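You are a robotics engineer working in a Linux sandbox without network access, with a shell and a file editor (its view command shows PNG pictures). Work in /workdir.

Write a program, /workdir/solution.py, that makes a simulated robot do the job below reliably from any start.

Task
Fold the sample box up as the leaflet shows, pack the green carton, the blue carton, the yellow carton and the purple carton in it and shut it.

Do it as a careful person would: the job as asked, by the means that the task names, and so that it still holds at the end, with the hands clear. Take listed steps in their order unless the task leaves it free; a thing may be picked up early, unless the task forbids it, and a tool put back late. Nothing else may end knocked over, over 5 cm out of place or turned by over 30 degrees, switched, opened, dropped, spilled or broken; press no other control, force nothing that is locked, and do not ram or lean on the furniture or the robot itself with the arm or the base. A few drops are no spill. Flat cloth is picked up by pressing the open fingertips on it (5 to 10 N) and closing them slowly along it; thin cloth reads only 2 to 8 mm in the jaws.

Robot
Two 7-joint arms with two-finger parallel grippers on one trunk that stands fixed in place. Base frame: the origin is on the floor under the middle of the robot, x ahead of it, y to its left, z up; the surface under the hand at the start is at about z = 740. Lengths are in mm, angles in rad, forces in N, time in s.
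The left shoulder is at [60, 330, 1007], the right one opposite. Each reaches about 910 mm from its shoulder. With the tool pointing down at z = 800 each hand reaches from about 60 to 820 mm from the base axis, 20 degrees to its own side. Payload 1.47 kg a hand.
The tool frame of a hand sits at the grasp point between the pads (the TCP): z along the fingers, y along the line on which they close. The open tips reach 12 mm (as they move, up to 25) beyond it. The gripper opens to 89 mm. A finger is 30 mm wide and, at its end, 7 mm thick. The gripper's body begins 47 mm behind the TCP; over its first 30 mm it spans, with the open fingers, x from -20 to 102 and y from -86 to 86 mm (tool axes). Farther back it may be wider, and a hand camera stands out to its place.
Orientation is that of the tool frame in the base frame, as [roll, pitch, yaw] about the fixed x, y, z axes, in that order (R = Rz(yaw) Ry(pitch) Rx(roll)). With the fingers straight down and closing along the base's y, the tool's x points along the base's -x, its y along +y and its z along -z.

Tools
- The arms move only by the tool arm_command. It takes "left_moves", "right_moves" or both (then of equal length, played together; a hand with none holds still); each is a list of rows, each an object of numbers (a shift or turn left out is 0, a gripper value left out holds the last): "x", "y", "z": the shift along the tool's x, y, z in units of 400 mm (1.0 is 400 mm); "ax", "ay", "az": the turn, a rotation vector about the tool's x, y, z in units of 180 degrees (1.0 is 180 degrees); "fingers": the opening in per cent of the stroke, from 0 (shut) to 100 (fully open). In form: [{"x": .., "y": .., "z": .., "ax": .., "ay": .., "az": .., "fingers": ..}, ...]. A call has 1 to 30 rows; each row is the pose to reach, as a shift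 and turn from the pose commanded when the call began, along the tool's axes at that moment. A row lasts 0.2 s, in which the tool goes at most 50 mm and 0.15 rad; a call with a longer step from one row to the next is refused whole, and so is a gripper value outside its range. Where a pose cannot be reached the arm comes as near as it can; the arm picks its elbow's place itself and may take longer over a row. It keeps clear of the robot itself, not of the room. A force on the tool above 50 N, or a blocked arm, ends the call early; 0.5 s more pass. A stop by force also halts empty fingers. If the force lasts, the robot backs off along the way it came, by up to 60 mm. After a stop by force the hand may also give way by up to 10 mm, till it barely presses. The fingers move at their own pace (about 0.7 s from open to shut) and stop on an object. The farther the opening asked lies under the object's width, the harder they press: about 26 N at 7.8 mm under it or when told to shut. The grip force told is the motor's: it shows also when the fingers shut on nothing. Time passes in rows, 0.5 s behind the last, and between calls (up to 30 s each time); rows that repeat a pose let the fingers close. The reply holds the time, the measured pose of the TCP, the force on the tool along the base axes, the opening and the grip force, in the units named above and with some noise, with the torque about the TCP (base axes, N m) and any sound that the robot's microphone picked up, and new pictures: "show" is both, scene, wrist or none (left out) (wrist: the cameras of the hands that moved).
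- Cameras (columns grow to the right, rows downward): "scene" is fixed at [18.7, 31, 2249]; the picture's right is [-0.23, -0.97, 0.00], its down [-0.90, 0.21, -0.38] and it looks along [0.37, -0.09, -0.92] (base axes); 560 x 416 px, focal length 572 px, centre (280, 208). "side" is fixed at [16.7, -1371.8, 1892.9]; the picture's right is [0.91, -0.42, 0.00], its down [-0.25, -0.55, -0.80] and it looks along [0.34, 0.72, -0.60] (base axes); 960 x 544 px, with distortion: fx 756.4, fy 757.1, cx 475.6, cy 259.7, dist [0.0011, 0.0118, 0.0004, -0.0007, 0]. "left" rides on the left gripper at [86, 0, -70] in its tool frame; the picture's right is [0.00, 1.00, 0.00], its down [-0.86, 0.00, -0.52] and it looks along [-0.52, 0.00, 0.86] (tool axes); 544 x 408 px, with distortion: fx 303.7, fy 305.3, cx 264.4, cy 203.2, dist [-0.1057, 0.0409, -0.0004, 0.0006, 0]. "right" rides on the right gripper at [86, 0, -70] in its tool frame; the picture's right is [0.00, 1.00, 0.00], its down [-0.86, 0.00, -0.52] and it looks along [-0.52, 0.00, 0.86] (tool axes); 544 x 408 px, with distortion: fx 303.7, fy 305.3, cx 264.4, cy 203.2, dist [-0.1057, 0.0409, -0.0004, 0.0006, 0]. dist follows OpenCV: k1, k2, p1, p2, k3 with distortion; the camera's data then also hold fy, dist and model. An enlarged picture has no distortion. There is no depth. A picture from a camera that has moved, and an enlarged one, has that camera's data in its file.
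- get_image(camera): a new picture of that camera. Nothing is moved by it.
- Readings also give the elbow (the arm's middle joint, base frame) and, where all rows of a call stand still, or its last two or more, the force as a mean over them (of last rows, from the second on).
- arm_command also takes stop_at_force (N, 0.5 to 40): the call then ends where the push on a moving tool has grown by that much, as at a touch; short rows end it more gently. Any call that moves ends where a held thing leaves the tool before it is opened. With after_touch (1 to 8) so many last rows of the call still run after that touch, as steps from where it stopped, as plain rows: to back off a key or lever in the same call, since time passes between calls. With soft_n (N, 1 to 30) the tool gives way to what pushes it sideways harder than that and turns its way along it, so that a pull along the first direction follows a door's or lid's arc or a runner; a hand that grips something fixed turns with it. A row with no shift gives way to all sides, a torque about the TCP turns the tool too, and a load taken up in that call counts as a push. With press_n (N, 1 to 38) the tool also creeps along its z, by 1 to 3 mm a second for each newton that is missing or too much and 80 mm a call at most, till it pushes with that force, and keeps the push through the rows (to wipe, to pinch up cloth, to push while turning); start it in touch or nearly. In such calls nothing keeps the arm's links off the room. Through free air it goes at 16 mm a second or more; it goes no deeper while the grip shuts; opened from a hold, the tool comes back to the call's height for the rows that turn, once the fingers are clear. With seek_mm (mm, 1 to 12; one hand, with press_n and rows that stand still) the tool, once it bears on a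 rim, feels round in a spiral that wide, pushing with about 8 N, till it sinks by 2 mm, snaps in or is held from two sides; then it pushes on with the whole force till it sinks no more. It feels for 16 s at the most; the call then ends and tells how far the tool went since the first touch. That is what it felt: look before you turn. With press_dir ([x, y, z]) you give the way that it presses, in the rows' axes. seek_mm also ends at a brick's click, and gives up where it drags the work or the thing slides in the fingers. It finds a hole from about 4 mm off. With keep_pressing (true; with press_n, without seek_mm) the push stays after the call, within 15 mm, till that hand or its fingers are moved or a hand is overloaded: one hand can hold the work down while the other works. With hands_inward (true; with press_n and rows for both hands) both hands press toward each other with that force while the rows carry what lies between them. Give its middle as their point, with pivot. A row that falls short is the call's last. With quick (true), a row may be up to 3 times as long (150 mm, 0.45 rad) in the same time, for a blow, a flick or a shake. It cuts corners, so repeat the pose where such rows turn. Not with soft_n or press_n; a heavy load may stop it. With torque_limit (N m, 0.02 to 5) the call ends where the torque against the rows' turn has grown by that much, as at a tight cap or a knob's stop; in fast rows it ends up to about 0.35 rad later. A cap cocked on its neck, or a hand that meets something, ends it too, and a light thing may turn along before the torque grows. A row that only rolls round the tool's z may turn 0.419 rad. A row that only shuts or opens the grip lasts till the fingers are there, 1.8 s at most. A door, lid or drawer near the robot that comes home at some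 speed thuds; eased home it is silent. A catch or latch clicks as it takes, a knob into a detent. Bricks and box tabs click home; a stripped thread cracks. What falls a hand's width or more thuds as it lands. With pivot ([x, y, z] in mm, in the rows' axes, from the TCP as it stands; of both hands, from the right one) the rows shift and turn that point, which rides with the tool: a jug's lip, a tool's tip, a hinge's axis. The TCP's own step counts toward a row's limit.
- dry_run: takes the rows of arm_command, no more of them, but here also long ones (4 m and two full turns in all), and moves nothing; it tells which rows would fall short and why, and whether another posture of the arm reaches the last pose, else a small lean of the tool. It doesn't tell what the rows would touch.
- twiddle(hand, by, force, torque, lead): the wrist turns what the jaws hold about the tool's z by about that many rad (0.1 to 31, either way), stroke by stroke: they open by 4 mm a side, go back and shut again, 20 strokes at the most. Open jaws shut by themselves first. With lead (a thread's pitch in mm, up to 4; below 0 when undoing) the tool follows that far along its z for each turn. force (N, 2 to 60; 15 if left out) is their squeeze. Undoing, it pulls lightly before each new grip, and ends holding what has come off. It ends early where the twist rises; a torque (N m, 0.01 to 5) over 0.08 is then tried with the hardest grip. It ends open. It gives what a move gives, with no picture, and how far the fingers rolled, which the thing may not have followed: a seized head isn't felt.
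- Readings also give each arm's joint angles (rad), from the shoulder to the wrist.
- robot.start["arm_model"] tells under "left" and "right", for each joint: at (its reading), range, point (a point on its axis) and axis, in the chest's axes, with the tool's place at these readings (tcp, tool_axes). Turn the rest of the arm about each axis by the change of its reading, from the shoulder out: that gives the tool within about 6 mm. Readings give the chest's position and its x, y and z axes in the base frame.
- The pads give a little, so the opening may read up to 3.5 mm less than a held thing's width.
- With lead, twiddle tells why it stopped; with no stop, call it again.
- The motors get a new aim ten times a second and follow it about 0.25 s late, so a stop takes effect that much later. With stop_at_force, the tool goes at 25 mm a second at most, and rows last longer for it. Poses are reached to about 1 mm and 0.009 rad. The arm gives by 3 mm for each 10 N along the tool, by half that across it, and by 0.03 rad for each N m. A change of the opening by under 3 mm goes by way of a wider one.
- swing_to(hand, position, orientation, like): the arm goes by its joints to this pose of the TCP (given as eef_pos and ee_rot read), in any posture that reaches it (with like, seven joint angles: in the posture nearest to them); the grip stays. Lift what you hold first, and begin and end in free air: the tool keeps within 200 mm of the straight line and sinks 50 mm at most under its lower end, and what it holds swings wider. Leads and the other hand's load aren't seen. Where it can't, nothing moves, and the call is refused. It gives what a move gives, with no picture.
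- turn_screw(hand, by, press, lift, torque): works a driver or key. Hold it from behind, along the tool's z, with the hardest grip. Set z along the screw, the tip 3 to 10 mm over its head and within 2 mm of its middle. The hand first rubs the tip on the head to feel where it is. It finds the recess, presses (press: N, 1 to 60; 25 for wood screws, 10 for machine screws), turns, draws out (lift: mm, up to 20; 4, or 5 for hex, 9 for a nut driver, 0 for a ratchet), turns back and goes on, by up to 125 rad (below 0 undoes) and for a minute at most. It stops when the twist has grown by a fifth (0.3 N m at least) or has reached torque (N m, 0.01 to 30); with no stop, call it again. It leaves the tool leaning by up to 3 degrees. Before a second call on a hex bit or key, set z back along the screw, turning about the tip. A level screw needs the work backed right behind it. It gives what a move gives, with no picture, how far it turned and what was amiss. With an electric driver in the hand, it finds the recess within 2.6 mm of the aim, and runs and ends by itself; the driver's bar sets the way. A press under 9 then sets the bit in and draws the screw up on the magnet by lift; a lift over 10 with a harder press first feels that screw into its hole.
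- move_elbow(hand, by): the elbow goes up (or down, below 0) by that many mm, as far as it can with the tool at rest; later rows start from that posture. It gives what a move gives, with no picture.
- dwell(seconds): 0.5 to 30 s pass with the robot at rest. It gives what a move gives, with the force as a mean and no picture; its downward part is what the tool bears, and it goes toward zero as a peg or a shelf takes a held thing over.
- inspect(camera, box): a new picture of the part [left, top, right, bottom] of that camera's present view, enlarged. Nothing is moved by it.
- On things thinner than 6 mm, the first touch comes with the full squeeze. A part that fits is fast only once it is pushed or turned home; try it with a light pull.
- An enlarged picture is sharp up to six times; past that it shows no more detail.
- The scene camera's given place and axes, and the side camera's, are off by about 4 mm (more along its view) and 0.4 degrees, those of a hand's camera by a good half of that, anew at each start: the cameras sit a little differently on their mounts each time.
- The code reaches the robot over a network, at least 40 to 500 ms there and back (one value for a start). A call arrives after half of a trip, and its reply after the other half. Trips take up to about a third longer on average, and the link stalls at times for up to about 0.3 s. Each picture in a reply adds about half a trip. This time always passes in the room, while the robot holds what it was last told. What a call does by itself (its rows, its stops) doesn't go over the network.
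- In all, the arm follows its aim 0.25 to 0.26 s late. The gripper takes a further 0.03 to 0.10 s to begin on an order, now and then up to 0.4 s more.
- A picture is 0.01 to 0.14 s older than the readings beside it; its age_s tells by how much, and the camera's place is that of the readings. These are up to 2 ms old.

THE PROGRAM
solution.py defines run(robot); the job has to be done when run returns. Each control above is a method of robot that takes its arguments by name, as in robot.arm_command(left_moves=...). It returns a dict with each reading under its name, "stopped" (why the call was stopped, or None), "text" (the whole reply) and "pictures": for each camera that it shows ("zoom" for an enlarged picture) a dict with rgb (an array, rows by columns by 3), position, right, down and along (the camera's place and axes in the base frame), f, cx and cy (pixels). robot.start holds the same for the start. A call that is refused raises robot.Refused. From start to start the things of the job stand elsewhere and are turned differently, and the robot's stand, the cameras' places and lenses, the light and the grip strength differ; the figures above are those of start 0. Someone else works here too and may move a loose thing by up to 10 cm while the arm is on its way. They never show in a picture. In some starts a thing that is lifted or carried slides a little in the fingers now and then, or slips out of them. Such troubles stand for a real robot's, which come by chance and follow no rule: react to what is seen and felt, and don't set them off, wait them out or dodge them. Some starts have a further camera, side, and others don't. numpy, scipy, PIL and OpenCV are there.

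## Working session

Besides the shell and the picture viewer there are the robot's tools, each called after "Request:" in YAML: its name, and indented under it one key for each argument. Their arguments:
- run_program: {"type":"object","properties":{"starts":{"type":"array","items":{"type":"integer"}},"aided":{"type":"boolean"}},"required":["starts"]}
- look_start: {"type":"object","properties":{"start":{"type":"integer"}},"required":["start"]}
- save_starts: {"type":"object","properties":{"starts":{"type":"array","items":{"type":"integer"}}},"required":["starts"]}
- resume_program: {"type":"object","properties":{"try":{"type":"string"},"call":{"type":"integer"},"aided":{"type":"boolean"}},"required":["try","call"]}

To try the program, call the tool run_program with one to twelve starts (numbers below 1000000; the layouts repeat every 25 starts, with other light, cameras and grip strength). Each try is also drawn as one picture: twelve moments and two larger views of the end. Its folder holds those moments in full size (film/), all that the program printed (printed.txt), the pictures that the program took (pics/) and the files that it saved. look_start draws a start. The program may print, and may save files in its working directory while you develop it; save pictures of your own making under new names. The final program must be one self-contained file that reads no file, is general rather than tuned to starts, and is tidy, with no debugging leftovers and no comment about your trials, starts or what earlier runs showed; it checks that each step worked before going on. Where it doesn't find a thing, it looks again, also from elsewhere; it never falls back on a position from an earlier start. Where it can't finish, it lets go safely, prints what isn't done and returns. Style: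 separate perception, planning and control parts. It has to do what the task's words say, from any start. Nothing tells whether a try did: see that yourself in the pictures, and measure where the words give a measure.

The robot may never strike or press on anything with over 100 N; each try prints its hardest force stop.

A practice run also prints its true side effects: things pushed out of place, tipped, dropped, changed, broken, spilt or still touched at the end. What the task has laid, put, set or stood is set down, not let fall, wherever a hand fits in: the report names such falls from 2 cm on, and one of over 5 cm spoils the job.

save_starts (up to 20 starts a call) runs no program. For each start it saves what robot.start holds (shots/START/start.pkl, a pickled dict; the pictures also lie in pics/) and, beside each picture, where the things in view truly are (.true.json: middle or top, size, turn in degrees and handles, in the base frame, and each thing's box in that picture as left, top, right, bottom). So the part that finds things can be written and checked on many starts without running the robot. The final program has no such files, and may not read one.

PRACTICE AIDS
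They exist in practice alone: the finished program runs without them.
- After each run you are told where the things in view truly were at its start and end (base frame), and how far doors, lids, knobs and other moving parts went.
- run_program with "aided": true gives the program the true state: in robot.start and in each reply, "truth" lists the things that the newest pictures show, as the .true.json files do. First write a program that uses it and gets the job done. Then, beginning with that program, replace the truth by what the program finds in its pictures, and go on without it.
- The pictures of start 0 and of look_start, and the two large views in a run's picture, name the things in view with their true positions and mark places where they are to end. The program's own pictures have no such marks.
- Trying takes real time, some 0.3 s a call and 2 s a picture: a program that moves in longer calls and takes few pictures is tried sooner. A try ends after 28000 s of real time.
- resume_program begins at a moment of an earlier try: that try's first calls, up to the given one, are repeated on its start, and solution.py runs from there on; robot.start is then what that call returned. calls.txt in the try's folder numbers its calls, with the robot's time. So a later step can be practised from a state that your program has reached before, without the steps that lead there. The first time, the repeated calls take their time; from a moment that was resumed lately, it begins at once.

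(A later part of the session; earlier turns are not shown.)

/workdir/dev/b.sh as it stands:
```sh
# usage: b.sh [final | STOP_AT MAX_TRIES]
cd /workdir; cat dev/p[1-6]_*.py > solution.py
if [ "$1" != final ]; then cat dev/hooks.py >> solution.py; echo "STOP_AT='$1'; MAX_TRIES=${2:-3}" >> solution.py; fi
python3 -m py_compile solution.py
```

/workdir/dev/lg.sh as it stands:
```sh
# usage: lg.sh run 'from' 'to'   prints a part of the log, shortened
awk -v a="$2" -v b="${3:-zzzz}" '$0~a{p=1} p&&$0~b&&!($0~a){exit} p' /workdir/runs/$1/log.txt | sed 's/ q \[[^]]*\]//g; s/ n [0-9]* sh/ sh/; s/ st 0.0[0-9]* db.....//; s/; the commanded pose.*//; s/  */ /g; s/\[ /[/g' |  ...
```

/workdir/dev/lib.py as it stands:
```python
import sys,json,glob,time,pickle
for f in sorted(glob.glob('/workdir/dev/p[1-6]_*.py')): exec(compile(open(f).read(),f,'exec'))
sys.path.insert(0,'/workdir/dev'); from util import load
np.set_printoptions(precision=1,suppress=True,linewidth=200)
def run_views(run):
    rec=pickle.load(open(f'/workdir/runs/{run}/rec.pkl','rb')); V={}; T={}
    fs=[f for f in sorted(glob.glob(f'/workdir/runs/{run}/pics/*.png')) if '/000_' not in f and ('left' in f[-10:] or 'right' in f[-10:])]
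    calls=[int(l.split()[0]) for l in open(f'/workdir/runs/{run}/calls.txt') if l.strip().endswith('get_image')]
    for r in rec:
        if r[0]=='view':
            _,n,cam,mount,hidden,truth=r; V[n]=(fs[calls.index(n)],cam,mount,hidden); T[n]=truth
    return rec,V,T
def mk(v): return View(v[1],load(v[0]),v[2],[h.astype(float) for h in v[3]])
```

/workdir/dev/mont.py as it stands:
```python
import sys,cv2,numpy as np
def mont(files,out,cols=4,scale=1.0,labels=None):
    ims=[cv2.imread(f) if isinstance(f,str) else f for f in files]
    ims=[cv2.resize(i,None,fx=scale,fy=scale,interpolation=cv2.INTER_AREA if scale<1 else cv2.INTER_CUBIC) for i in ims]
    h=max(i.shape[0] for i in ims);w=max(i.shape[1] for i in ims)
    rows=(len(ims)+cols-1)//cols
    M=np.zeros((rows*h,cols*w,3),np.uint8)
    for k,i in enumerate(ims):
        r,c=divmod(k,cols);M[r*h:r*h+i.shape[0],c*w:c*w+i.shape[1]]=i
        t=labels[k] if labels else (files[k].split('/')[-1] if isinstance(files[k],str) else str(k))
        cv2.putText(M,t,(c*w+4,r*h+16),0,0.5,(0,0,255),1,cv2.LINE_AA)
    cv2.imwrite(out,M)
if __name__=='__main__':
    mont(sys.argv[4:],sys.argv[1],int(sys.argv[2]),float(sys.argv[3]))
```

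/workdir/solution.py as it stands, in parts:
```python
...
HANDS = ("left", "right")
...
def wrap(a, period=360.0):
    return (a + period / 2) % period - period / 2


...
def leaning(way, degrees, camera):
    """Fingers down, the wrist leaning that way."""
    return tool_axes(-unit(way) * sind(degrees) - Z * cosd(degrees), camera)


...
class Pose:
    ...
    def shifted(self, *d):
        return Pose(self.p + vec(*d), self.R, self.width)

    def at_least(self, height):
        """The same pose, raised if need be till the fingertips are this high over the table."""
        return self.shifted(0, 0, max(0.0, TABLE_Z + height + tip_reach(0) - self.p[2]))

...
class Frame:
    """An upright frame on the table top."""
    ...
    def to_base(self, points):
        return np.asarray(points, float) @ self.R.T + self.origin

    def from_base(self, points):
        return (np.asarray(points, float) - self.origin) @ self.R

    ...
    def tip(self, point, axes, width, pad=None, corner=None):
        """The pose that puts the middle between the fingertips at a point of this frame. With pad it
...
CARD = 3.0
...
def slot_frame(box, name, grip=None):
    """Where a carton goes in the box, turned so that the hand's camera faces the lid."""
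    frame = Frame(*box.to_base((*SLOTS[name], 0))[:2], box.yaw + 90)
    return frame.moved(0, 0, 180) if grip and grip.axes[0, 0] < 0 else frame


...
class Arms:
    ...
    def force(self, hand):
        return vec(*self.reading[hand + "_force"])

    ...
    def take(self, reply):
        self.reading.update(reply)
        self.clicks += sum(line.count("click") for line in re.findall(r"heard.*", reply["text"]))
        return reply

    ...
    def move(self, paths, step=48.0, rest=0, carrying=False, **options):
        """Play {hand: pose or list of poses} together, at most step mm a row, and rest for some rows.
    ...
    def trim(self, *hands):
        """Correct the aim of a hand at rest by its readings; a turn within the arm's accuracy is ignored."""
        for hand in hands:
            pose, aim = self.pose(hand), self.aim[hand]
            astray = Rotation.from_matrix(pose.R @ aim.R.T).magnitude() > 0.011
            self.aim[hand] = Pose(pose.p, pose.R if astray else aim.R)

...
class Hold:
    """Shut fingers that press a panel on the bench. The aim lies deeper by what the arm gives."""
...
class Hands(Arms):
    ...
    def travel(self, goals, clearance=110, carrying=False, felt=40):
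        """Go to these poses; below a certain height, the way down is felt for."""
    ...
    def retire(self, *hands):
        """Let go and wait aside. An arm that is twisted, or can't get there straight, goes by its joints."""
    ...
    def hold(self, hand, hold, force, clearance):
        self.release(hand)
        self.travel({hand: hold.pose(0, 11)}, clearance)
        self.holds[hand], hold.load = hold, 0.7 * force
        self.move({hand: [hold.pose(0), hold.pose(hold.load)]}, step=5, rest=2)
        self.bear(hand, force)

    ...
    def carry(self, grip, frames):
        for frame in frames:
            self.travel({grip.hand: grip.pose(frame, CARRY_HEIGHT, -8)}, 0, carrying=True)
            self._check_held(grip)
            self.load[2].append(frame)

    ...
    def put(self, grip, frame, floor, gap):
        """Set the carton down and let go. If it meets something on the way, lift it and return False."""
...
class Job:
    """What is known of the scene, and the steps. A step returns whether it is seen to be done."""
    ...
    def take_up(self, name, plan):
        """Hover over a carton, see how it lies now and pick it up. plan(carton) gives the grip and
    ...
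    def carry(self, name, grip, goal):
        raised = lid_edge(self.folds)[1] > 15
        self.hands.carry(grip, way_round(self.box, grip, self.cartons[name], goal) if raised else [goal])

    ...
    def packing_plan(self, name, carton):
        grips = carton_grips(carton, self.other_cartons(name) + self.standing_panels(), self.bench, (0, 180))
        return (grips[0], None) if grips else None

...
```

```bash
cd /workdir; for r in 21 23 22 12; do echo == $r; W=170 sh dev/lg.sh 062_start$r 'DROP' | grep -v 'back_off\|survey\|/retire\|sight/travel' | cut -c1-170 | head -44; done
```

```text
== 21
 215 587 DROP green -69 0 0
 216 588 . put_in/_carry L tip [-69.9 23.9 56.7] F [-0.3 0.4 -0.5] w 88.4 g 0
 217 590 . put_in/_carry L tip [-69.7 23.8 133. ] F [-0.4 -0. 0.2] w 88.4 g 0
 218 590 LANDED [-68.8 24.2 13. ] 178.0 0
 218 590 SETBACK forced drop
 225 602 . retire/swing swing_to L tip [-354.4 156.4 188.2] F [-0.4 -0.6 0. ] w 88.4 g 0
 231 610 FIND green ('343 46 0', array([-1.9, -3.5, 2. ]), (753.0, 0))
 231 610 FIND blue ('365 302 4', array([-0.8, -0.3, -0.7]), (750.0, 0))
 231 610 FIND yellow ('523 -267 89', array([1.9, 1.2, 0.1]), (750.0, 0))
 231 610 FIND purple ('319 -287 152', array([0.5, -0.5, 0.9]), (750.0, 0))
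 233 620 . lay_flat/travel L tip [-73.3 28.6 82.4] F [0.5 0.1 0. ] w 74.4 g 0
 234 622 . lay_flat/travel L tip [-76.8 30.9 47.3] F [0.9 1. -0.2] w 74.4 g 0
 235 624 . look_round/lay_flat L tip [-74.4 30.6 41.2] F [0.2 -0.4 -0.3] w 32.3 g 0
 246 640 FIND green ('345 44 0', array([-0.4, -5. , 2. ]), (753.0, 0))
 246 640 FIND blue ('366 302 6', array([-0. , -0.2, 1.1]), (750.0, 0))
 246 640 FIND yellow ('521 -265 88', array([-0.4, 3.1, -0.7]), (750.0, 0))
 246 640 FIND purple ('318 -286 151', array([-0.5, -0.3, 0.3]), (750.0, 0))
 246 640 STEP pack green 2
 249 650 SEE ok at 319 -18 268.2 moved [0.1 0.9 -0. ] err [-0.9 -0.2 0.4] sh 0.80 bw=6/10 lid=13/14 lw=96/101 rw=96/102
 249 650 FIND green ('343 50 0', array([-1.9, 1. , 2. ]), (753.0, 0))
 250 654 . draw_over/travel L tip [-67.7 22.7 40.6] F [-0.6 -0. 0. ] w 30.6 g 0
 251 656 . draw_over/travel L tip [-68.5 22.1 26.6] F [-0.1 -0.1 -0.1] w 30.6 g 0
 252 660 . put_straight/draw_over L tip [-47.4 26.8 24.1] F [-2.6 -1.3 5. ] w 30.6 g 0
 253 661 . put_straight/draw_over L tip [-47.2 26.3 58.2] F [0.2 -0.4 0.4] w 30.6 g 0
 255 664 SEE ok at 321 -36 267.7 moved [2.5 -18.3 -0.5] err [-1.2 0.3 0.6] sh 0.83 bw=6/? lid=15/14 lw=96/101 rw=96/102
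 255 664 FIND green ('346 30 0', array([-1.9, 0.5, 2. ]), (753.0, 0))
 256 667 . draw_over/travel L tip [-67.8 22. 40.1] F [-0.2 0.3 0.7] w 29.7 g 0
 257 669 . draw_over/travel L tip [-68.2 21.9 26.7] F [0.1 0.4 0. ] w 29.7 g 0
 258 673 . put_straight/draw_over L tip [-46.4 27.5 24. ] F [-1.3 -0.3 3. ] w 30.2 g 0
 259 675 . put_straight/draw_over L tip [-46.2 27.2 57.7] F [-0.7 0.4 -0.3] w 30.2 g 0
 261 677 SEE ok at 324 -54 267.1 moved [2.8 -17.7 -0.6] err [-1.2 0.1 0.5] sh 0.81 bw=7/? lid=14/? lw=96/101 rw=96/102
 261 677 FIND green ('351 14 176', array([-0.4, 2. , -1. ]), (753.0, 0))
 262 681 . draw_over/travel L tip [-70.4 22.4 38.3] F [-0.6 -0. 0.1] w 30.0 g 0
 263 683 . draw_over/travel L tip [-70.3 23.6 27.5] F [-0.1 -0.6 -0.6] w 30.0 g 0
 264 687 . put_straight/draw_over L tip [-47.3 27.4 23.9] F [-1.3 -0.6 5.7] w 30.3 g 0
 265 688 . put_straight/draw_over L tip [-46.2 26.8 58.8] F [-0.4 -0. 0.5] w 29.8 g 0
 265 688 SETBACK there is no way to put a carton aside
== 23
 251 676 DROP green -60 0 12
 252 677 . put_in/_carry L tip [-57.2 24.1 58.5] F [-1. 0.2 -0.3] w 88.6 g 0
 253 679 . put_in/_carry L tip [-57.7 22.9 133.3] F [-0.2 -0.1 -0.2] w 88.6 g 0
 254 679 LANDED [-57.4 23.8 13. ] -167.0 0
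 254 679 SETBACK forced drop
 265 694 FIND green ('430 36 12', array([-0. , -1.5, -1. ]), (753.0, 0))
 265 694 FIND blue ('465 303 50', array([0.1, -1.2, 0.3]), (750.0, 0))
 265 694 FIND yellow ('448 -344 86', array([0.4, -0.4, 0.7]), (750.0, 0))
 265 694 FIND purple ('643 -218 90', array([2.5, 1.2, 0. ]), (750.0, 0))
 265 694 STEP pack green 1
 268 703 SEE ok at 406 -21 -91.1 moved [0.9 -1. 0.3] err [-0.1 0.6 0.3] sh 0.85 bw=6/10 lid=12/13 rw=96/102
 268 703 FIND green ('430 37 12', array([-0., 0., -1.]), (753.0, 0))
 269 707 . draw_over/travel L tip [-57.7 23.7 43. ] F [-0.7 0.2 0.4] w 30.0 g 0
 270 709 . draw_over/travel L tip [-57.9 23.2 25.8] F [0.2 0.6 0. ] w 30.0 g 0
 271 712 . put_straight/draw_over L tip [-47. 27.7 23.9] F [-0.7 -1.9 4.8] w 30.0 g 0
 272 714 . put_straight/draw_over L tip [-47. 27.2 59.1] F [-0.2 0.3 0.2] w 30.0 g 0
 274 716 SEE ok at 406 -21 -91.0 moved [0.1 0.2 0.1] err [-0.3 0.7 0.4] sh 0.85 bw=7/10 lid=10/13 rw=96/102
 274 716 FIND green ('430 37 12', array([-0., 0., -1.]), (753.0, 0))
 275 720 . draw_over/travel L tip [-59.4 23.2 38.6] F [-0.2 0.2 0.7] w 29.6 g 0
 276 722 . draw_over/travel L tip [-57.4 22.8 28.4] F [-0.7 0.3 0.1] w 29.6 g 0
 277 725 . put_straight/draw_over L tip [-47.1 27.3 24. ] F [-2.6 -0.7 5.6] w 30.1 g 0
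 278 727 . put_straight/draw_over L tip [-47.5 26.8 58.8] F [0. -0.1 -0.7] w 29.7 g 0
 280 729 SEE ok at 406 -21 -91.1 moved [0.3 -0.2 -0. ] err [-0.8 1. 0.4] sh 0.85 bw=8/10 lid=10/13 rw=96/102
 280 729 FIND green ('430 37 12', array([-0., 1., -1.]), (753.0, 0))
 281 733 . draw_over/travel L tip [-57.6 22.3 38.7] F [0.2 0.3 -0.3] w 30.0 g 0
 282 735 . draw_over/travel L tip [-59.1 23.8 27.2] F [0. -0.6 0. ] w 30.0 g 0
 283 738 . put_straight/draw_over L tip [-47.1 27.1 24.2] F [-1.5 -1.1 5.4] w 30.5 g 0
 284 740 . put_straight/draw_over L tip [-47.6 26.7 57.3] F [-0.1 -0. 0.1] w 29.9 g 0
 284 740 SETBACK there is no way to put a carton aside
== 22
 253 565 DROP green -76 0 0
 254 566 . put_in/_carry L tip [-75. 18.6 57.6] F [-0.4 -0. -0.8] w 88.3 g 0
 255 567 . put_in/_carry L tip [-76.4 20.5 133.5] F [-0.2 -0.1 0.6] w 88.3 g 0
 256 567 LANDED [-72.7 19.9 30. ] -3.0 30
 256 567 SETBACK forced drop
 267 578 FIND green ('421 48 0', array([-4.4, -3.5, 3. ]), (770.0, 30))
 267 578 FIND blue ('481 299 90', array([0. , -1.5, 0.3]), (750.0, 0))
 267 578 FIND yellow ('481 -260 89', array([-0.4, -0.3, -0.7]), (750.0, 0))
 267 578 FIND purple ('700 -108 -1', array([-0.5, -0. , -0.6]), (750.0, 0))
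 269 587 . lay_flat/travel L tip [-90. 19.1 85.1] F [0.2 0.1 -0.5] w 74.6 g 0
 270 589 . lay_flat/travel L tip [-89.2 19.7 43.6] F [-0.1 0.2 0.7] w 74.6 g 0
 271 591 . look_round/lay_flat L tip [-89.7 17.4 41.3] F [0.5 -0.4 0.4] w 40.2 g 26
 272 595 . lay_flat/travel L tip [-170.3 38.7 77. ] F [0. 0. -0.5] w 40.2 g 26
 273 599 . look_round/lay_flat L tip [-169.5 39.7 12.4] F [-0.3 -1.4 2. ] w 40.2 g 25
 273 599 ! stopped in row 19 (left hand): the force on the tool changed by as much as was asked
 274 600 . look_round/lay_flat L tip [-169.4 36. 17.9] F [-0.2 0.3 -0.4] w 74.1 g 0
 275 602 . look_round/lay_flat L tip [-169.9 36.6 120.6] F [0.5 0.7 0.1] w 74.1 g 0
 281 607 FIND green ('469 147 89', array([-0.1, 0.4, 1.6]), (750.0, 0))
 281 607 STEP pack green 1
 283 614 . take_up/travel L tip [-173.6 59.7 91.1] F [0.9 0.1 0.1] w 88.7 g 0
 284 614 SHOWS green True ('469 147 89', array([-0.1, 0.4, 1.6]), (750.0, 0))
 284 614 PICK green left 70.0 ('469 146 87', array([0.1, -1.3, 0.4]), (750.0, 0))
 285 616 . pick/travel L tip [-167.9 56.2 51.2] F [0.2 0.4 0.8] w 88.7 g 0
 286 618 . pick/travel L tip [-168.8 60.5 14.3] F [0. 1.1 0.3] w 88.7 g 0
 287 620 . _pick/pick L tip [-168.4 59.4 8.1] F [-0.4 -0.6 3.3] w 70.1 g 26
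 288 621 . _pick/pick L tip [-169.1 56.6 53. ] F [0.5 -0.6 -0.4] w 70.1 g 26
 289 624 . carry/travel L tip [-209.9 -0.6 52.2] F [1.1 0.6 -1.2] w 70.1 g 26
 291 627 SEE ok at 399 -19 -92.9 moved [-1.8 0.6 0.1] err [0. -0.6 0.2] sh 0.91 bw=6/11 lid=18/? lw=96/101 rw=96/101
 293 632 . carry/travel L tip [-47.5 25.8 52.7] F [-0.3 -0.6 -2. ] w 70.1 g 25
 294 632 GLANCE mat 623 card 124554 ratio 0.005
 295 635 . put_in/put L tip [-46.4 29.3 10.9] F [-1.3 0.1 2.3] w 70.1 g 26
 296 636 . put_in/put L tip [-46.5 29.1 10.5] F [0.2 -0.6 -0.9] w 76.4 g 0
 297 637 . put_in/put L tip [-46.8 28.7 58.7] F [-0.6 0.6 0.2] w 76.4 g 0
 299 639 SEE ok at 399 -21 -92.7 moved [-0.4 -1.6 0.2] err [1.3 -0.9 0.3] sh 0.87 bw=6/11 lid=16/15 lw=96/101 rw=96/101
 299 639 SHOWS green True ('428 25 -3', array([-3.7, -0.9, 0.3]), (753.0, 0))
 299 639 STEP pack blue 0
 300 643 . take_up/travel L tip [-321.2 66.5 93.3] F [-0.3 -0.4 0.5] w 88.8 g 0
 301 643 SHOWS blue True ('481 299 90', array([0. , -1.5, 0.3]), (750.0, 0))
 301 643 PICK blue left 70.0 ('481 299 90', array([0.1, -1. , -0.1]), (750.0, 0))
 302 645 . pick/travel L tip [-325. 68.4 50.9] F [-0.3 0.4 0.1] w 88.8 g 0
 303 648 . pick/travel L tip [-322.6 65.6 14.8] F [0.3 0.2 0.4] w 88.8 g 0
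 304 649 . _pick/pick L tip [-323.8 66.5 7.6] F [0.1 -1.5 3.5] w 70.0 g 25
 305 650 . _pick/pick L tip [-323.3 68.8 53.3] F [0.2 0.4 -1.1] w 70.0 g 25
 306 654 . carry/travel L tip [-210.4 -0.2 50.7] F [-0.6 1.1 -1.9] w 70.0 g 26
== 12
 262 570 DROP blue -72 0 6
 263 572 . put_in/_carry L tip [-74.7 -17.6 57.6] F [-0.2 1.1 -0.1] w 88.5 g 0
 264 573 . put_in/_carry L tip [-73.6 -17.9 133.3] F [0.2 -0.7 0.2] w 88.5 g 0
 265 573 LANDED [-67.5 -12.7 29. ] 1.0 29
 265 573 SETBACK forced drop
 276 583 FIND blue ('483 51 48', array([12.8, 0. , 47. ]), (769.0, 29))
 276 583 FIND yellow ('653 -218 88', array([1.8, 0.1, -1.6]), (750.0, 0))
 276 583 FIND purple ('621 -315 89', array([0.3, 0.7, 0.5]), (750.0, 0))
 276 583 STEP pack blue 1
 279 591 SEE ok at 482 -17 -91.4 moved [0.5 0.1 0. ] err [-1.3 1.6 0.3] sh 0.89 wt=92/88 iw=86/91 bw=8/? lid=12/?
 279 591 FIND blue ('466 56 4', array([-3.7, 4.5, 3. ]), (769.0, 29))
 280 595 . draw_over/travel L tip [-73.6 -17.5 52.6] F [-0.6 -0.5 -0.6] w 30.3 g 0
 280 595 ! stopped in row 8 (left hand): the force on the tool passed its limit at 50 N (the readings are from after the stop)
 280 595 SETBACK stopped in row 8 (left hand): the force on the tool passed its limit at 50 N (the readings are from after the stop)
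 291 606 FIND blue ('493 33 88', array([22.3, -18. , 89. ]), (753.0, 0))
 291 606 FIND yellow ('652 -218 89', array([0.7, 0.1, -1.2]), (750.0, 0))
 291 606 FIND purple None
 291 606 STEP pack blue 2
 294 613 SEE ok at 482 -17 -91.2 moved [0.1 -0.7 0.2] err [-0.8 1.6 0.3] sh 0.89 wt=92/88 iw=86/91 bw=8/? lid=12/?
 294 613 FIND blue ('489 50 72', array([17.8, -1.5, 73. ]), (753.0, 0))
 295 617 . draw_over/travel L tip [-65.6 7. 40.1] F [-0.4 -0.4 -0.6] w 29.6 g 0
 296 618 . draw_over/travel L tip [-67.8 5.1 26. ] F [0.3 0. 0.6] w 29.6 g 0
 297 622 . put_straight/draw_over L tip [-46.6 -19.3 24. ] F [-1.1 -0.2 5.4] w 30.0 g 1
 298 624 . put_straight/draw_over L tip [-46.4 -19.2 59.1] F [0.2 0.7 0.5] w 29.6 g 0
 300 626 SEE ok at 482 -18 -91.1 moved [-0. -0. 0.1] err [-0.9 1.6 0.4] sh 0.89 wt=92/88 iw=86/91 bw=8/? lid=12/?
 300 626 FIND blue ('487 51 72', array([16.3, 0. , 73. ]), (753.0, 0))
 301 630 . draw_over/travel L tip [-66.4 5.3 40.8] F [0.3 -0.1 -0.5] w 30.5 g 0
 302 631 . draw_over/travel L tip [-69.5 3.7 26.3] F [-0.3 0.2 0.4] w 30.5 g 0
 303 635 . put_straight/draw_over L tip [-47. -19.2 24.2] F [-0.6 0.6 3.4] w 30.5 g 0
 304 636 . put_straight/draw_over L tip [-47.9 -20.4 58.4] F [-0.2 -0.9 0.4] w 30.5 g 0
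 306 638 SEE ok at 482 -17 -91.2 moved [0.3 0.3 -0.1] err [-1.2 1.8 0.4] sh 0.90 wt=92/88 iw=86/91 bw=9/? lid=11/?
 306 638 FIND blue ('489 51 64', array([17.8, 0. , 65. ]), (753.0, 0))
 307 642 . draw_over/travel L tip [-67.6 4.4 40.3] F [-0.1 0.6 -0.4] w 30.4 g 0
 308 643 . draw_over/travel L tip [-67.5 5.7 27.6] F [0.1 -0.7 -0.3] w 30.4 g 0
 309 648 . put_straight/draw_over L tip [-47.3 -18.9 24. ] F [-0.8 0.9 4. ] w 30.4 g 1
 310 649 . put_straight/draw_over L tip [-48.4 -19.4 57.2] F [-1.2 -0.5 0.7] w 30.4 g 0
 310 649 SETBACK there is no way to put a carton aside
```

```bash
cd /workdir; for f in runs/0[4-6]*/log.txt; do grep -B3 -E 'SETBACK.*(left the tool|not in the fingers)' $f | grep -E '  \. ' | tail -n 50 | awk -v r=$(dirname $f | xargs basename) '{print r, $0}' ; done | grep -E 'carry|pick|put' | sed 's/ q \[[^]]*\]//g; s/  */ /g; s/ F \[[^]]*\]//' | cut -c1-140 | tail -60; echo; grep -c PICK runs/0[4-6]*/log.txt | awk -F: '{s+=$2} END {print s}'
```

```text
048_start22 221 520 . pick/travel L tip [-350.3 -28.8 37.3] w 88.7
048_start22 222 522 . _pick/pick L tip [-352.4 -31.8 13.5] w 88.7
048_start22 223 523 . _pick/pick L tip [-352.4 -32. 5.1] w 61.9
049_start15 14 27 . _pick/pick L tip [ -90. -229.8 7.1] w 70.0
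049_start15 15 29 . _pick/pick L tip [ -90.9 -229.8 50.8] w 62.2
049_start15 234 546 . pick/travel L tip [-245.3 -0.6 38.8] w 89.1
049_start15 235 548 . _pick/pick L tip [-244.3 -3.8 12.7] w 89.1
049_start15 236 549 . _pick/pick L tip [-244.4 -3.8 4.4] w 62.0
049_start17 281 663 . put_in/retire L tip [-354.2 64.8 189.4] w 89.1
049_start17 282 665 . carry/travel R tip [47. 28.3 50.9] w 61.8
053_start14 23 47 . pick/travel R tip [ -8.9 -190.4 36.8] w 88.8
053_start14 24 48 . _pick/pick R tip [ -5.4 -190.4 13.2] w 88.8
053_start14 25 50 . _pick/pick R tip [ -5.3 -190.4 4.9] w 62.1
053_start14 48 95 . _pick/pick R tip [-183.5 -195.5 51.7] w 70.0
053_start14 49 97 . carry/travel R tip [-195.5 -223.9 49.5] w 61.8
055_start9 12 26 . pick/travel L tip [-251.2 122.7 38.7] w 88.8 g 0
055_start9 13 28 . _pick/pick L tip [-249.7 123.6 14.3] w 88.8 g 0
055_start9 14 29 . _pick/pick L tip [-249.6 123.8 6. ] w 61.9 g 0
056_start49 219 563 . pick/travel L tip [-317. 259.8 37.6] w 88.5 g 0
056_start49 220 564 . _pick/pick L tip [-316.1 262.2 12.6] w 88.5 g 0
056_start49 221 566 . _pick/pick L tip [-316.2 262. 4.1] w 61.9 g 0
057_start17 297 700 . put_in/retire R tip [300.5 109.3 187.7] w 88.6 g 0
057_start17 298 702 . carry/travel L tip [-48. 25.5 49.3] w 62.4 g 0
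057_start17 314 727 . pick/travel L tip [-154.4 7.1 10.2] w 58.0 g 0
057_start17 315 729 . _pick/pick L tip [-154.4 7. 7.7] w 39.8 g 28
057_start17 316 730 . _pick/pick L tip [-154.7 6.9 51.7] w 29.1 g 0
057_start17 334 760 . _pick/pick L tip [-156.4 9.5 53.5] w 40.2 g 28
057_start17 335 763 . carry/travel L tip [-242.7 3.2 52.9] w 32.3 g 0
057_start17 387 858 . _pick/pick R tip [286.6 251.7 9. ] w 69.8 g 28
057_start17 388 860 . _pick/pick R tip [285.1 251.5 51.7] w 62.0 g 0
057_start25 243 583 . pick/travel R tip [310. -23.8 52.4] w 88.7 g 0
057_start25 244 586 . pick/travel R tip [309.7 -24.7 14. ] w 88.7 g 0
057_start25 245 587 . _pick/pick R tip [309.6 -24.8 5.8] w 62.0 g 0
057_start29 244 558 . _pick/pick L tip [-247. -34.1 53. ] w 70.0 g 25
057_start29 245 561 . carry/travel L tip [-221.2 -9.5 50.9] w 62.2 g 0
057_start29 261 584 . pick/travel L tip [-232.7 -23.1 14.2] w 88.6 g 0
057_start29 262 586 . _pick/pick L tip [-232.7 -22. 8. ] w 70.0 g 25
057_start29 263 587 . _pick/pick L tip [-232. -22.9 50. ] w 60.4 g 0
057_start33 13 33 . pick/travel R tip [ 192.4 -161.8 13. ] w 88.6 g 0
057_start33 14 35 . _pick/pick R tip [ 192.4 -161.8 7. ] w 69.7 g 25
057_start33 15 37 . _pick/pick R tip [ 191.7 -161.5 49.7] w 59.8 g 0
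057_start33 243 641 . _pick/pick L tip [-387.7 -15.5 52.1] w 69.7 g 25
057_start33 244 645 . carry/travel L tip [-236.7 -2.8 49.8] w 61.2 g 0
057_start36 231 547 . pick/travel L tip [-330.6 82.9 12.9] w 88.7 g 0
057_start36 232 548 . _pick/pick L tip [-330.6 82.9 6.7] w 70.1 g 28
057_start36 233 550 . _pick/pick L tip [-330.6 82.3 49.6] w 59.4 g 0
057_start44 12 29 . pick/travel R tip [ 43.6 270. 52.7] w 88.5 g 0
057_start44 13 32 . pick/travel R tip [ 45.8 271.4 12.1] w 88.5 g 0
057_start44 14 33 . _pick/pick R tip [ 46. 271.7 3.8] w 61.9 g 0
060_start38 12 22 . pick/travel R tip [ 8. 398.3 53.8] w 88.9 g 0
060_start38 13 24 . pick/travel R tip [ 5.5 397. 12.2] w 88.9 g 0
060_start38 14 26 . _pick/pick R tip [ 6.6 397.2 5.5] w 62.0 g 0
061_start36 201 467 . _pick/pick L tip [-294. 196.9 52.6] w 70.1 g 28
061_start36 202 469 . carry/travel L tip [-252.1 101. 49.2] w 62.2 g 0
061_start36 363 737 . _pick/pick R tip [269.9 182.1 53.1] w 70.2 g 28
061_start36 364 740 . carry/travel R tip [209.8 0.5 49.5] w 61.6 g 0
061_start36 382 764 . _pick/pick R tip [223.2 37.4 50.7] w 68.4 g 2
061_start36 383 766 . carry/travel R tip [221.1 30.6 49.1] w 62.3 g 0
062_start12 221 504 . put_in/retire R tip [315.1 12.6 188.8] w 88.9 g 0
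062_start12 222 506 . carry/travel L tip [-65.7 27.7 51.7] w 61.3 g 0

477
```

```bash
cd /workdir; cat > dev/x_fric.py <<'EOF'

def _steps(j):
    def test(count):
        h=j.hands; name='green'
        grip,_=j.take_up(name,lambda c:j.packing_plan(name,c))
        slot=Frame(*j.box.to_base((-40,0,0))[:2],slot_frame(j.box,name,grip).yaw)
        h.carry(grip,[slot]); h.put(grip,slot,CARD,12); h.retire(*HANDS)
        h.hold('right',Hold(j.box,(95,150),leaning(X,22,Y)),20,100)
        def truth():
            h.move({'left':h.aim['left'].at_least(90)}); h.take(h.robot.get_image(camera='left')); t=_S['truth']['green carton']
            return Frame(*t['centre'][:2],j.box.yaw+90+wrap(t['yaw']-j.box.yaw-90,180))
        c=truth()
        # carton frame: X toward the lid, Y = -box X (outward on the left)
        for label,axes,w,pad,at,N in (('vert5',leaning(X,0,X),30,None,0,5),('vert15',leaning(X,0,X),30,None,0,15),('shut',leaning(X,0,X),0,None,0,5),
                                  ('pad10',leaning(-Y,10,X),75,Y,15,5),('pad10 12N',leaning(-Y,10,X),75,Y,15,12),('corner',leaning(X,15,X),30,None,0,5)):
            s=c.tip((0,at,CARD+21+3+(4 if label=='corner' else 0)),axes,w,pad); d=c.R@(0,-12,0)
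            h.travel({'left':s},60)
            h.move({'left':[s]*8},press_n=N); h.trim('left'); a=h.aim['left']
            h.move({'left':a.shifted(d)},step=2,press_n=N); F=h.force('left')@c.R; h.trim('left')
            c2=truth(); print(label,'F',F,'moved',c.from_base(c2.origin)[:2]); c=c2
        return True
    return [('a',j.take_stock),('b',j.lay_out),('c',test)]
Job.steps=_steps
EOF
sh dev/b.sh '' 3; cat dev/x_fric.py >> solution.py
```

```text
(no output)
```

Request:
run_program:
  starts: [23,22]
  aided: true

```text
start 23: the program ran to its end; ended at 301 s after 134 calls; force stops 0; side effects: sb box lid is still touched; picture: runs/063_start23/film.png
truly, at the start (base frame, mm): sample box middle [597.0, 49.0, 742.0], turned 76.0 degrees; green carton middle [606.0, 242.0, 750.0], turned -95.0 degrees; sample box inside top [596.0, 50.0, 743.0], turned 76.0 degrees; blue carton middle [465.0, 304.0, 750.0], turned -130.0 degrees; yellow carton middle [448.0, -344.0, 750.0], turned -95.0 degrees; purple carton middle [609.0, -181.0, 750.0], turned 75.0 degrees; sample box left back ear middle [494.0, -52.0, 742.0], turned to 0.0 degrees (shut 90.0, open 0.0); sample box left lid wing middle [424.0, -25.0, 742.0], turned to 0.0 degrees (shut 90.0, open 0.0); sample box right lid wing middle [479.0, 197.0, 742.0], turned to 0.0 degrees (shut 90.0, open 0.0); sample box left side middle [567.0, -71.0, 742.0], turned to -0.0 degrees (shut 90.0, open 0.0); sample box lid flap middle [388.0, 102.0, 742.0], turned to -0.0 degrees (shut 90.0, open 0.0); sample box lid middle [454.0, 85.0, 742.0], turned to 0.0 degrees (shut 90.0, open 0.0); sample box right back ear middle [554.0, 188.0, 742.0], turned to 0.0 degrees (shut 90.0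, open 0.0); sample box back wall middle [523.0, 68.0, 742.0], turned to -0.0 degrees (shut 90.0, open 0.0); sample box left front ear middle [642.0, -89.0, 742.0], turned to -0.0 degrees (shut 90.0, open 0.0); sample box right side middle [628.0, 170.0, 742.0], turned to -0.0 degrees (shut 90.0, open 0.0)
truly, at the end (base frame, mm): sample box middle [411.0, -20.0, 742.0], turned -90.0 degrees; green carton middle [414.0, -29.0, 754.0], turned 180.0 degrees; sample box inside top [413.0, -20.0, 743.0], turned -90.0 degrees; blue carton middle [465.0, 304.0, 750.0], turned -130.0 degrees; yellow carton middle [448.0, -344.0, 750.0], turned -95.0 degrees; purple carton middle [641.0, -219.0, 750.0], turned 90.0 degrees; sample box right lid wing middle [561.0, -135.0, 741.0], turned to 0.3 degrees (shut 90.0, open 0.0); sample box right back ear middle [487.0, -144.0, 742.0], turned to 0.3 degrees (shut 90.0, open 0.0); sample box lid middle [559.0, -20.0, 741.0], turned to 0.1 degrees (shut 90.0, open 0.0); sample box lid flap middle [627.0, -21.0, 741.0], turned to 0.2 degrees (shut 90.0, open 0.0); sample box back wall middle [488.0, -20.0, 741.0], turned to -0.1 degrees (shut 90.0, open 0.0); sample box front wall middle [334.0, -20.0, 742.0], turned to 0.1 degrees (shut 90.0, open 0.0); sample box right side middle [411.0, -144.0, 742.0], turned to 0.2 degrees (shut 90.0, open 0.0); sample box wall top middle [314.0, -20.0, 742.0], turned to 0.0 degrees (shut 90.0, open 0.0); sample box inner wall middle [293.0, -20.0, 742.0], turned to -0.0 degrees (shut 90.0, open 0.0); sample box right front ear middle [334.0, -144.0, 742.0], turned to 0.1 degrees (shut 90.0, open 0.0)
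truly, parts that move: sample box left back ear turns from 90 (shut) to 0 (open) degrees: 0 at the start, 0 to 0.3 on the way, 0.3 at the end; sample box left lid wing turns from 90 (shut) to 0 (open) degrees: 0 at the start, 0 to 0.1 on the way, 0.1 at the end; sample box right lid wing turns from 90 (shut) to 0 (open) degrees: 0 at the start, 0 to 0.3 on the way, 0.3 at the end; sample box left side turns from 90 (shut) to 0 (open) degrees: -0 at the start, -0 to 0.1 on the way, 0.1 at the end; sample box lid flap turns from 90 (shut) to 0 (open) degrees: -0 at the start, -0 to 0.2 on the way, 0.2 at the end; sample box lid turns from 90 (shut) to 0 (open) degrees: 0 at the start, 0 to 0.1 on the way, 0.1 at the end; sample box right back ear turns from 90 (shut) to 0 (open) degrees: 0 at the start, 0 to 0.3 on the way, 0.3 at the end; sample box back wall turns from 90 (shut) to 0 (open) degrees: -0 at the start, -0.1 to 0.3 on the way, -0.1 at the end
vert5 F [0.  2.8 4.6] moved [ 0. -6.]
vert15 F [-0.9  0.8 12.8] moved [  3. -13.]
shut F [0.3 2.2 3.2] moved [ 0. -7.]
pad10 F [-0.3  2.6  5.9] moved [ 1. -9.]
pad10 12N F [-2.   5.  13.7] moved [ 1. -8.]
corner F [-0.7  3.8  6.3] moved [ 0. -7.]
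The box is folded, packed and shut.

start 22: the program ran to its end; ended at 238 s after 134 calls; force stops 0; side effects: sb box lid is still touched; picture: runs/063_start22/film.png
truly, at the start (base frame, mm): sample box middle [421.0, 94.0, 742.0], turned -75.0 degrees; green carton middle [387.0, 315.0, 750.0], turned 5.0 degrees; sample box inside top [423.0, 94.0, 743.0], turned -75.0 degrees; blue carton middle [470.0, 280.0, 750.0], turned 55.0 degrees; yellow carton middle [484.0, -247.0, 750.0], turned 114.0 degrees; purple carton middle [696.0, -115.0, 750.0], turned -73.0 degrees; sample box right side middle [455.0, -26.0, 742.0], turned to -0.0 degrees (shut 90.0, open 0.0); sample box right front ear middle [380.0, -46.0, 742.0], turned to -0.0 degrees (shut 90.0, open 0.0); sample box right back ear middle [528.0, -5.0, 742.0], turned to 0.0 degrees (shut 90.0, open 0.0); sample box right lid wing middle [597.0, 23.0, 742.0], turned to 0.0 degrees (shut 90.0, open 0.0); sample box front wall middle [347.0, 73.0, 742.0], turned to -0.0 degrees (shut 90.0, open 0.0); sample box back wall middle [495.0, 114.0, 742.0], turned to -0.0 degrees (shut 90.0, open 0.0); sample box wall top middle [327.0, 68.0, 742.0], turned to 0.0 degrees (shut 90.0, open 0.0); sample box inner wall middle [308.0, 62.0, 742.0], turned to 0.0 degrees (shut 90.0, open 0.0); sample box lid middle [564.0, 133.0, 742.0], turned to 0.0 degrees (shut 90.0, open 0.0); sample box left back ear middle [462.0, 233.0, 742.0], turned to 0.0 degrees (shut 90.0, open 0.0)
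truly, at the end (base frame, mm): sample box middle [407.0, -21.0, 742.0], turned -90.0 degrees; green carton middle [410.0, -28.0, 754.0], turned -1.0 degrees; sample box inside top [408.0, -21.0, 743.0], turned -90.0 degrees; blue carton middle [481.0, 301.0, 750.0], turned 90.0 degrees; yellow carton middle [491.0, -260.0, 750.0], turned 90.0 degrees; purple carton middle [701.0, -109.0, 750.0], turned -180.0 degrees; sample box right lid wing middle [558.0, -135.0, 741.0], turned to 0.3 degrees (shut 90.0, open 0.0); sample box right back ear middle [483.0, -145.0, 742.0], turned to 0.2 degrees (shut 90.0, open 0.0); sample box lid middle [555.0, -20.0, 741.0], turned to 0.1 degrees (shut 90.0, open 0.0); sample box lid flap middle [622.0, -20.0, 741.0], turned to 0.2 degrees (shut 90.0, open 0.0); sample box back wall middle [484.0, -21.0, 741.0], turned to -0.1 degrees (shut 90.0, open 0.0); sample box front wall middle [330.0, -22.0, 742.0], turned to 0.1 degrees (shut 90.0, open 0.0); sample box right side middle [407.0, -145.0, 742.0], turned to 0.1 degrees (shut 90.0, open 0.0); sample box wall top middle [309.0, -22.0, 742.0], turned to 0.0 degrees (shut 90.0, open 0.0); sample box inner wall middle [289.0, -22.0, 742.0], turned to 0.0 degrees (shut 90.0, open 0.0); sample box right front ear middle [330.0, -145.0, 742.0], turned to 0.1 degrees (shut 90.0, open 0.0)
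truly, parts that move: sample box right side turns from 90 (shut) to 0 (open) degrees: -0 at the start, -0 to 0.1 on the way, 0.1 at the end; sample box right front ear turns from 90 (shut) to 0 (open) degrees: -0 at the start, -0 to 0.1 on the way, 0.1 at the end; sample box right back ear turns from 90 (shut) to 0 (open) degrees: 0 at the start, 0 to 0.2 on the way, 0.2 at the end; sample box right lid wing turns from 90 (shut) to 0 (open) degrees: 0 at the start, 0 to 0.3 on the way, 0.3 at the end; sample box front wall turns from 90 (shut) to 0 (open) degrees: -0 at the start, -0 to 0.1 on the way, 0.1 at the end; sample box back wall turns from 90 (shut) to 0 (open) degrees: -0 at the start, -0.1 to 0.1 on the way, -0.1 at the end; sample box wall top turns from 90 (shut) to 0 (open) degrees: 0 at the start, 0 to 0 on the way, 0 at the end; sample box inner wall turns from 90 (shut) to 0 (open) degrees: 0 at the start, 0 to 0 on the way, 0 at the end
vert5 F [-1.1  3.8  7.1] moved [ 0. -8.]
vert15 F [-1.5  6.3 15.7] moved [ 2. -8.]
shut F [-0.7  3.   4.4] moved [ 1. -9.]
pad10 F [-0.1  2.   5.7] moved [  0.2 -10. ]
pad10 12N F [-2.   4.5 14.2] moved [ 1.2 -9. ]
corner F [0.3 2.9 6.4] moved [ 1.1 -5. ]
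The box is folded, packed and shut.
```

```bash
cd /workdir; cat dev/pic.py; python3 dev/pic.py 1 2 062_start23:268 062_start23:274 062_start12:279 062_start12:294
```

```text
# pic.py scale cols run:n ...   montage of the program's pictures by call number
exec(open('/workdir/dev/lib.py').read())
from mont import mont
fs=[]
for a in sys.argv[3:]:
    r,n=a.split(':'); fs.append(run_views(r)[1][int(n)][0])
mont(fs,'/tmp/m.png',int(sys.argv[2]),float(sys.argv[1]))
```

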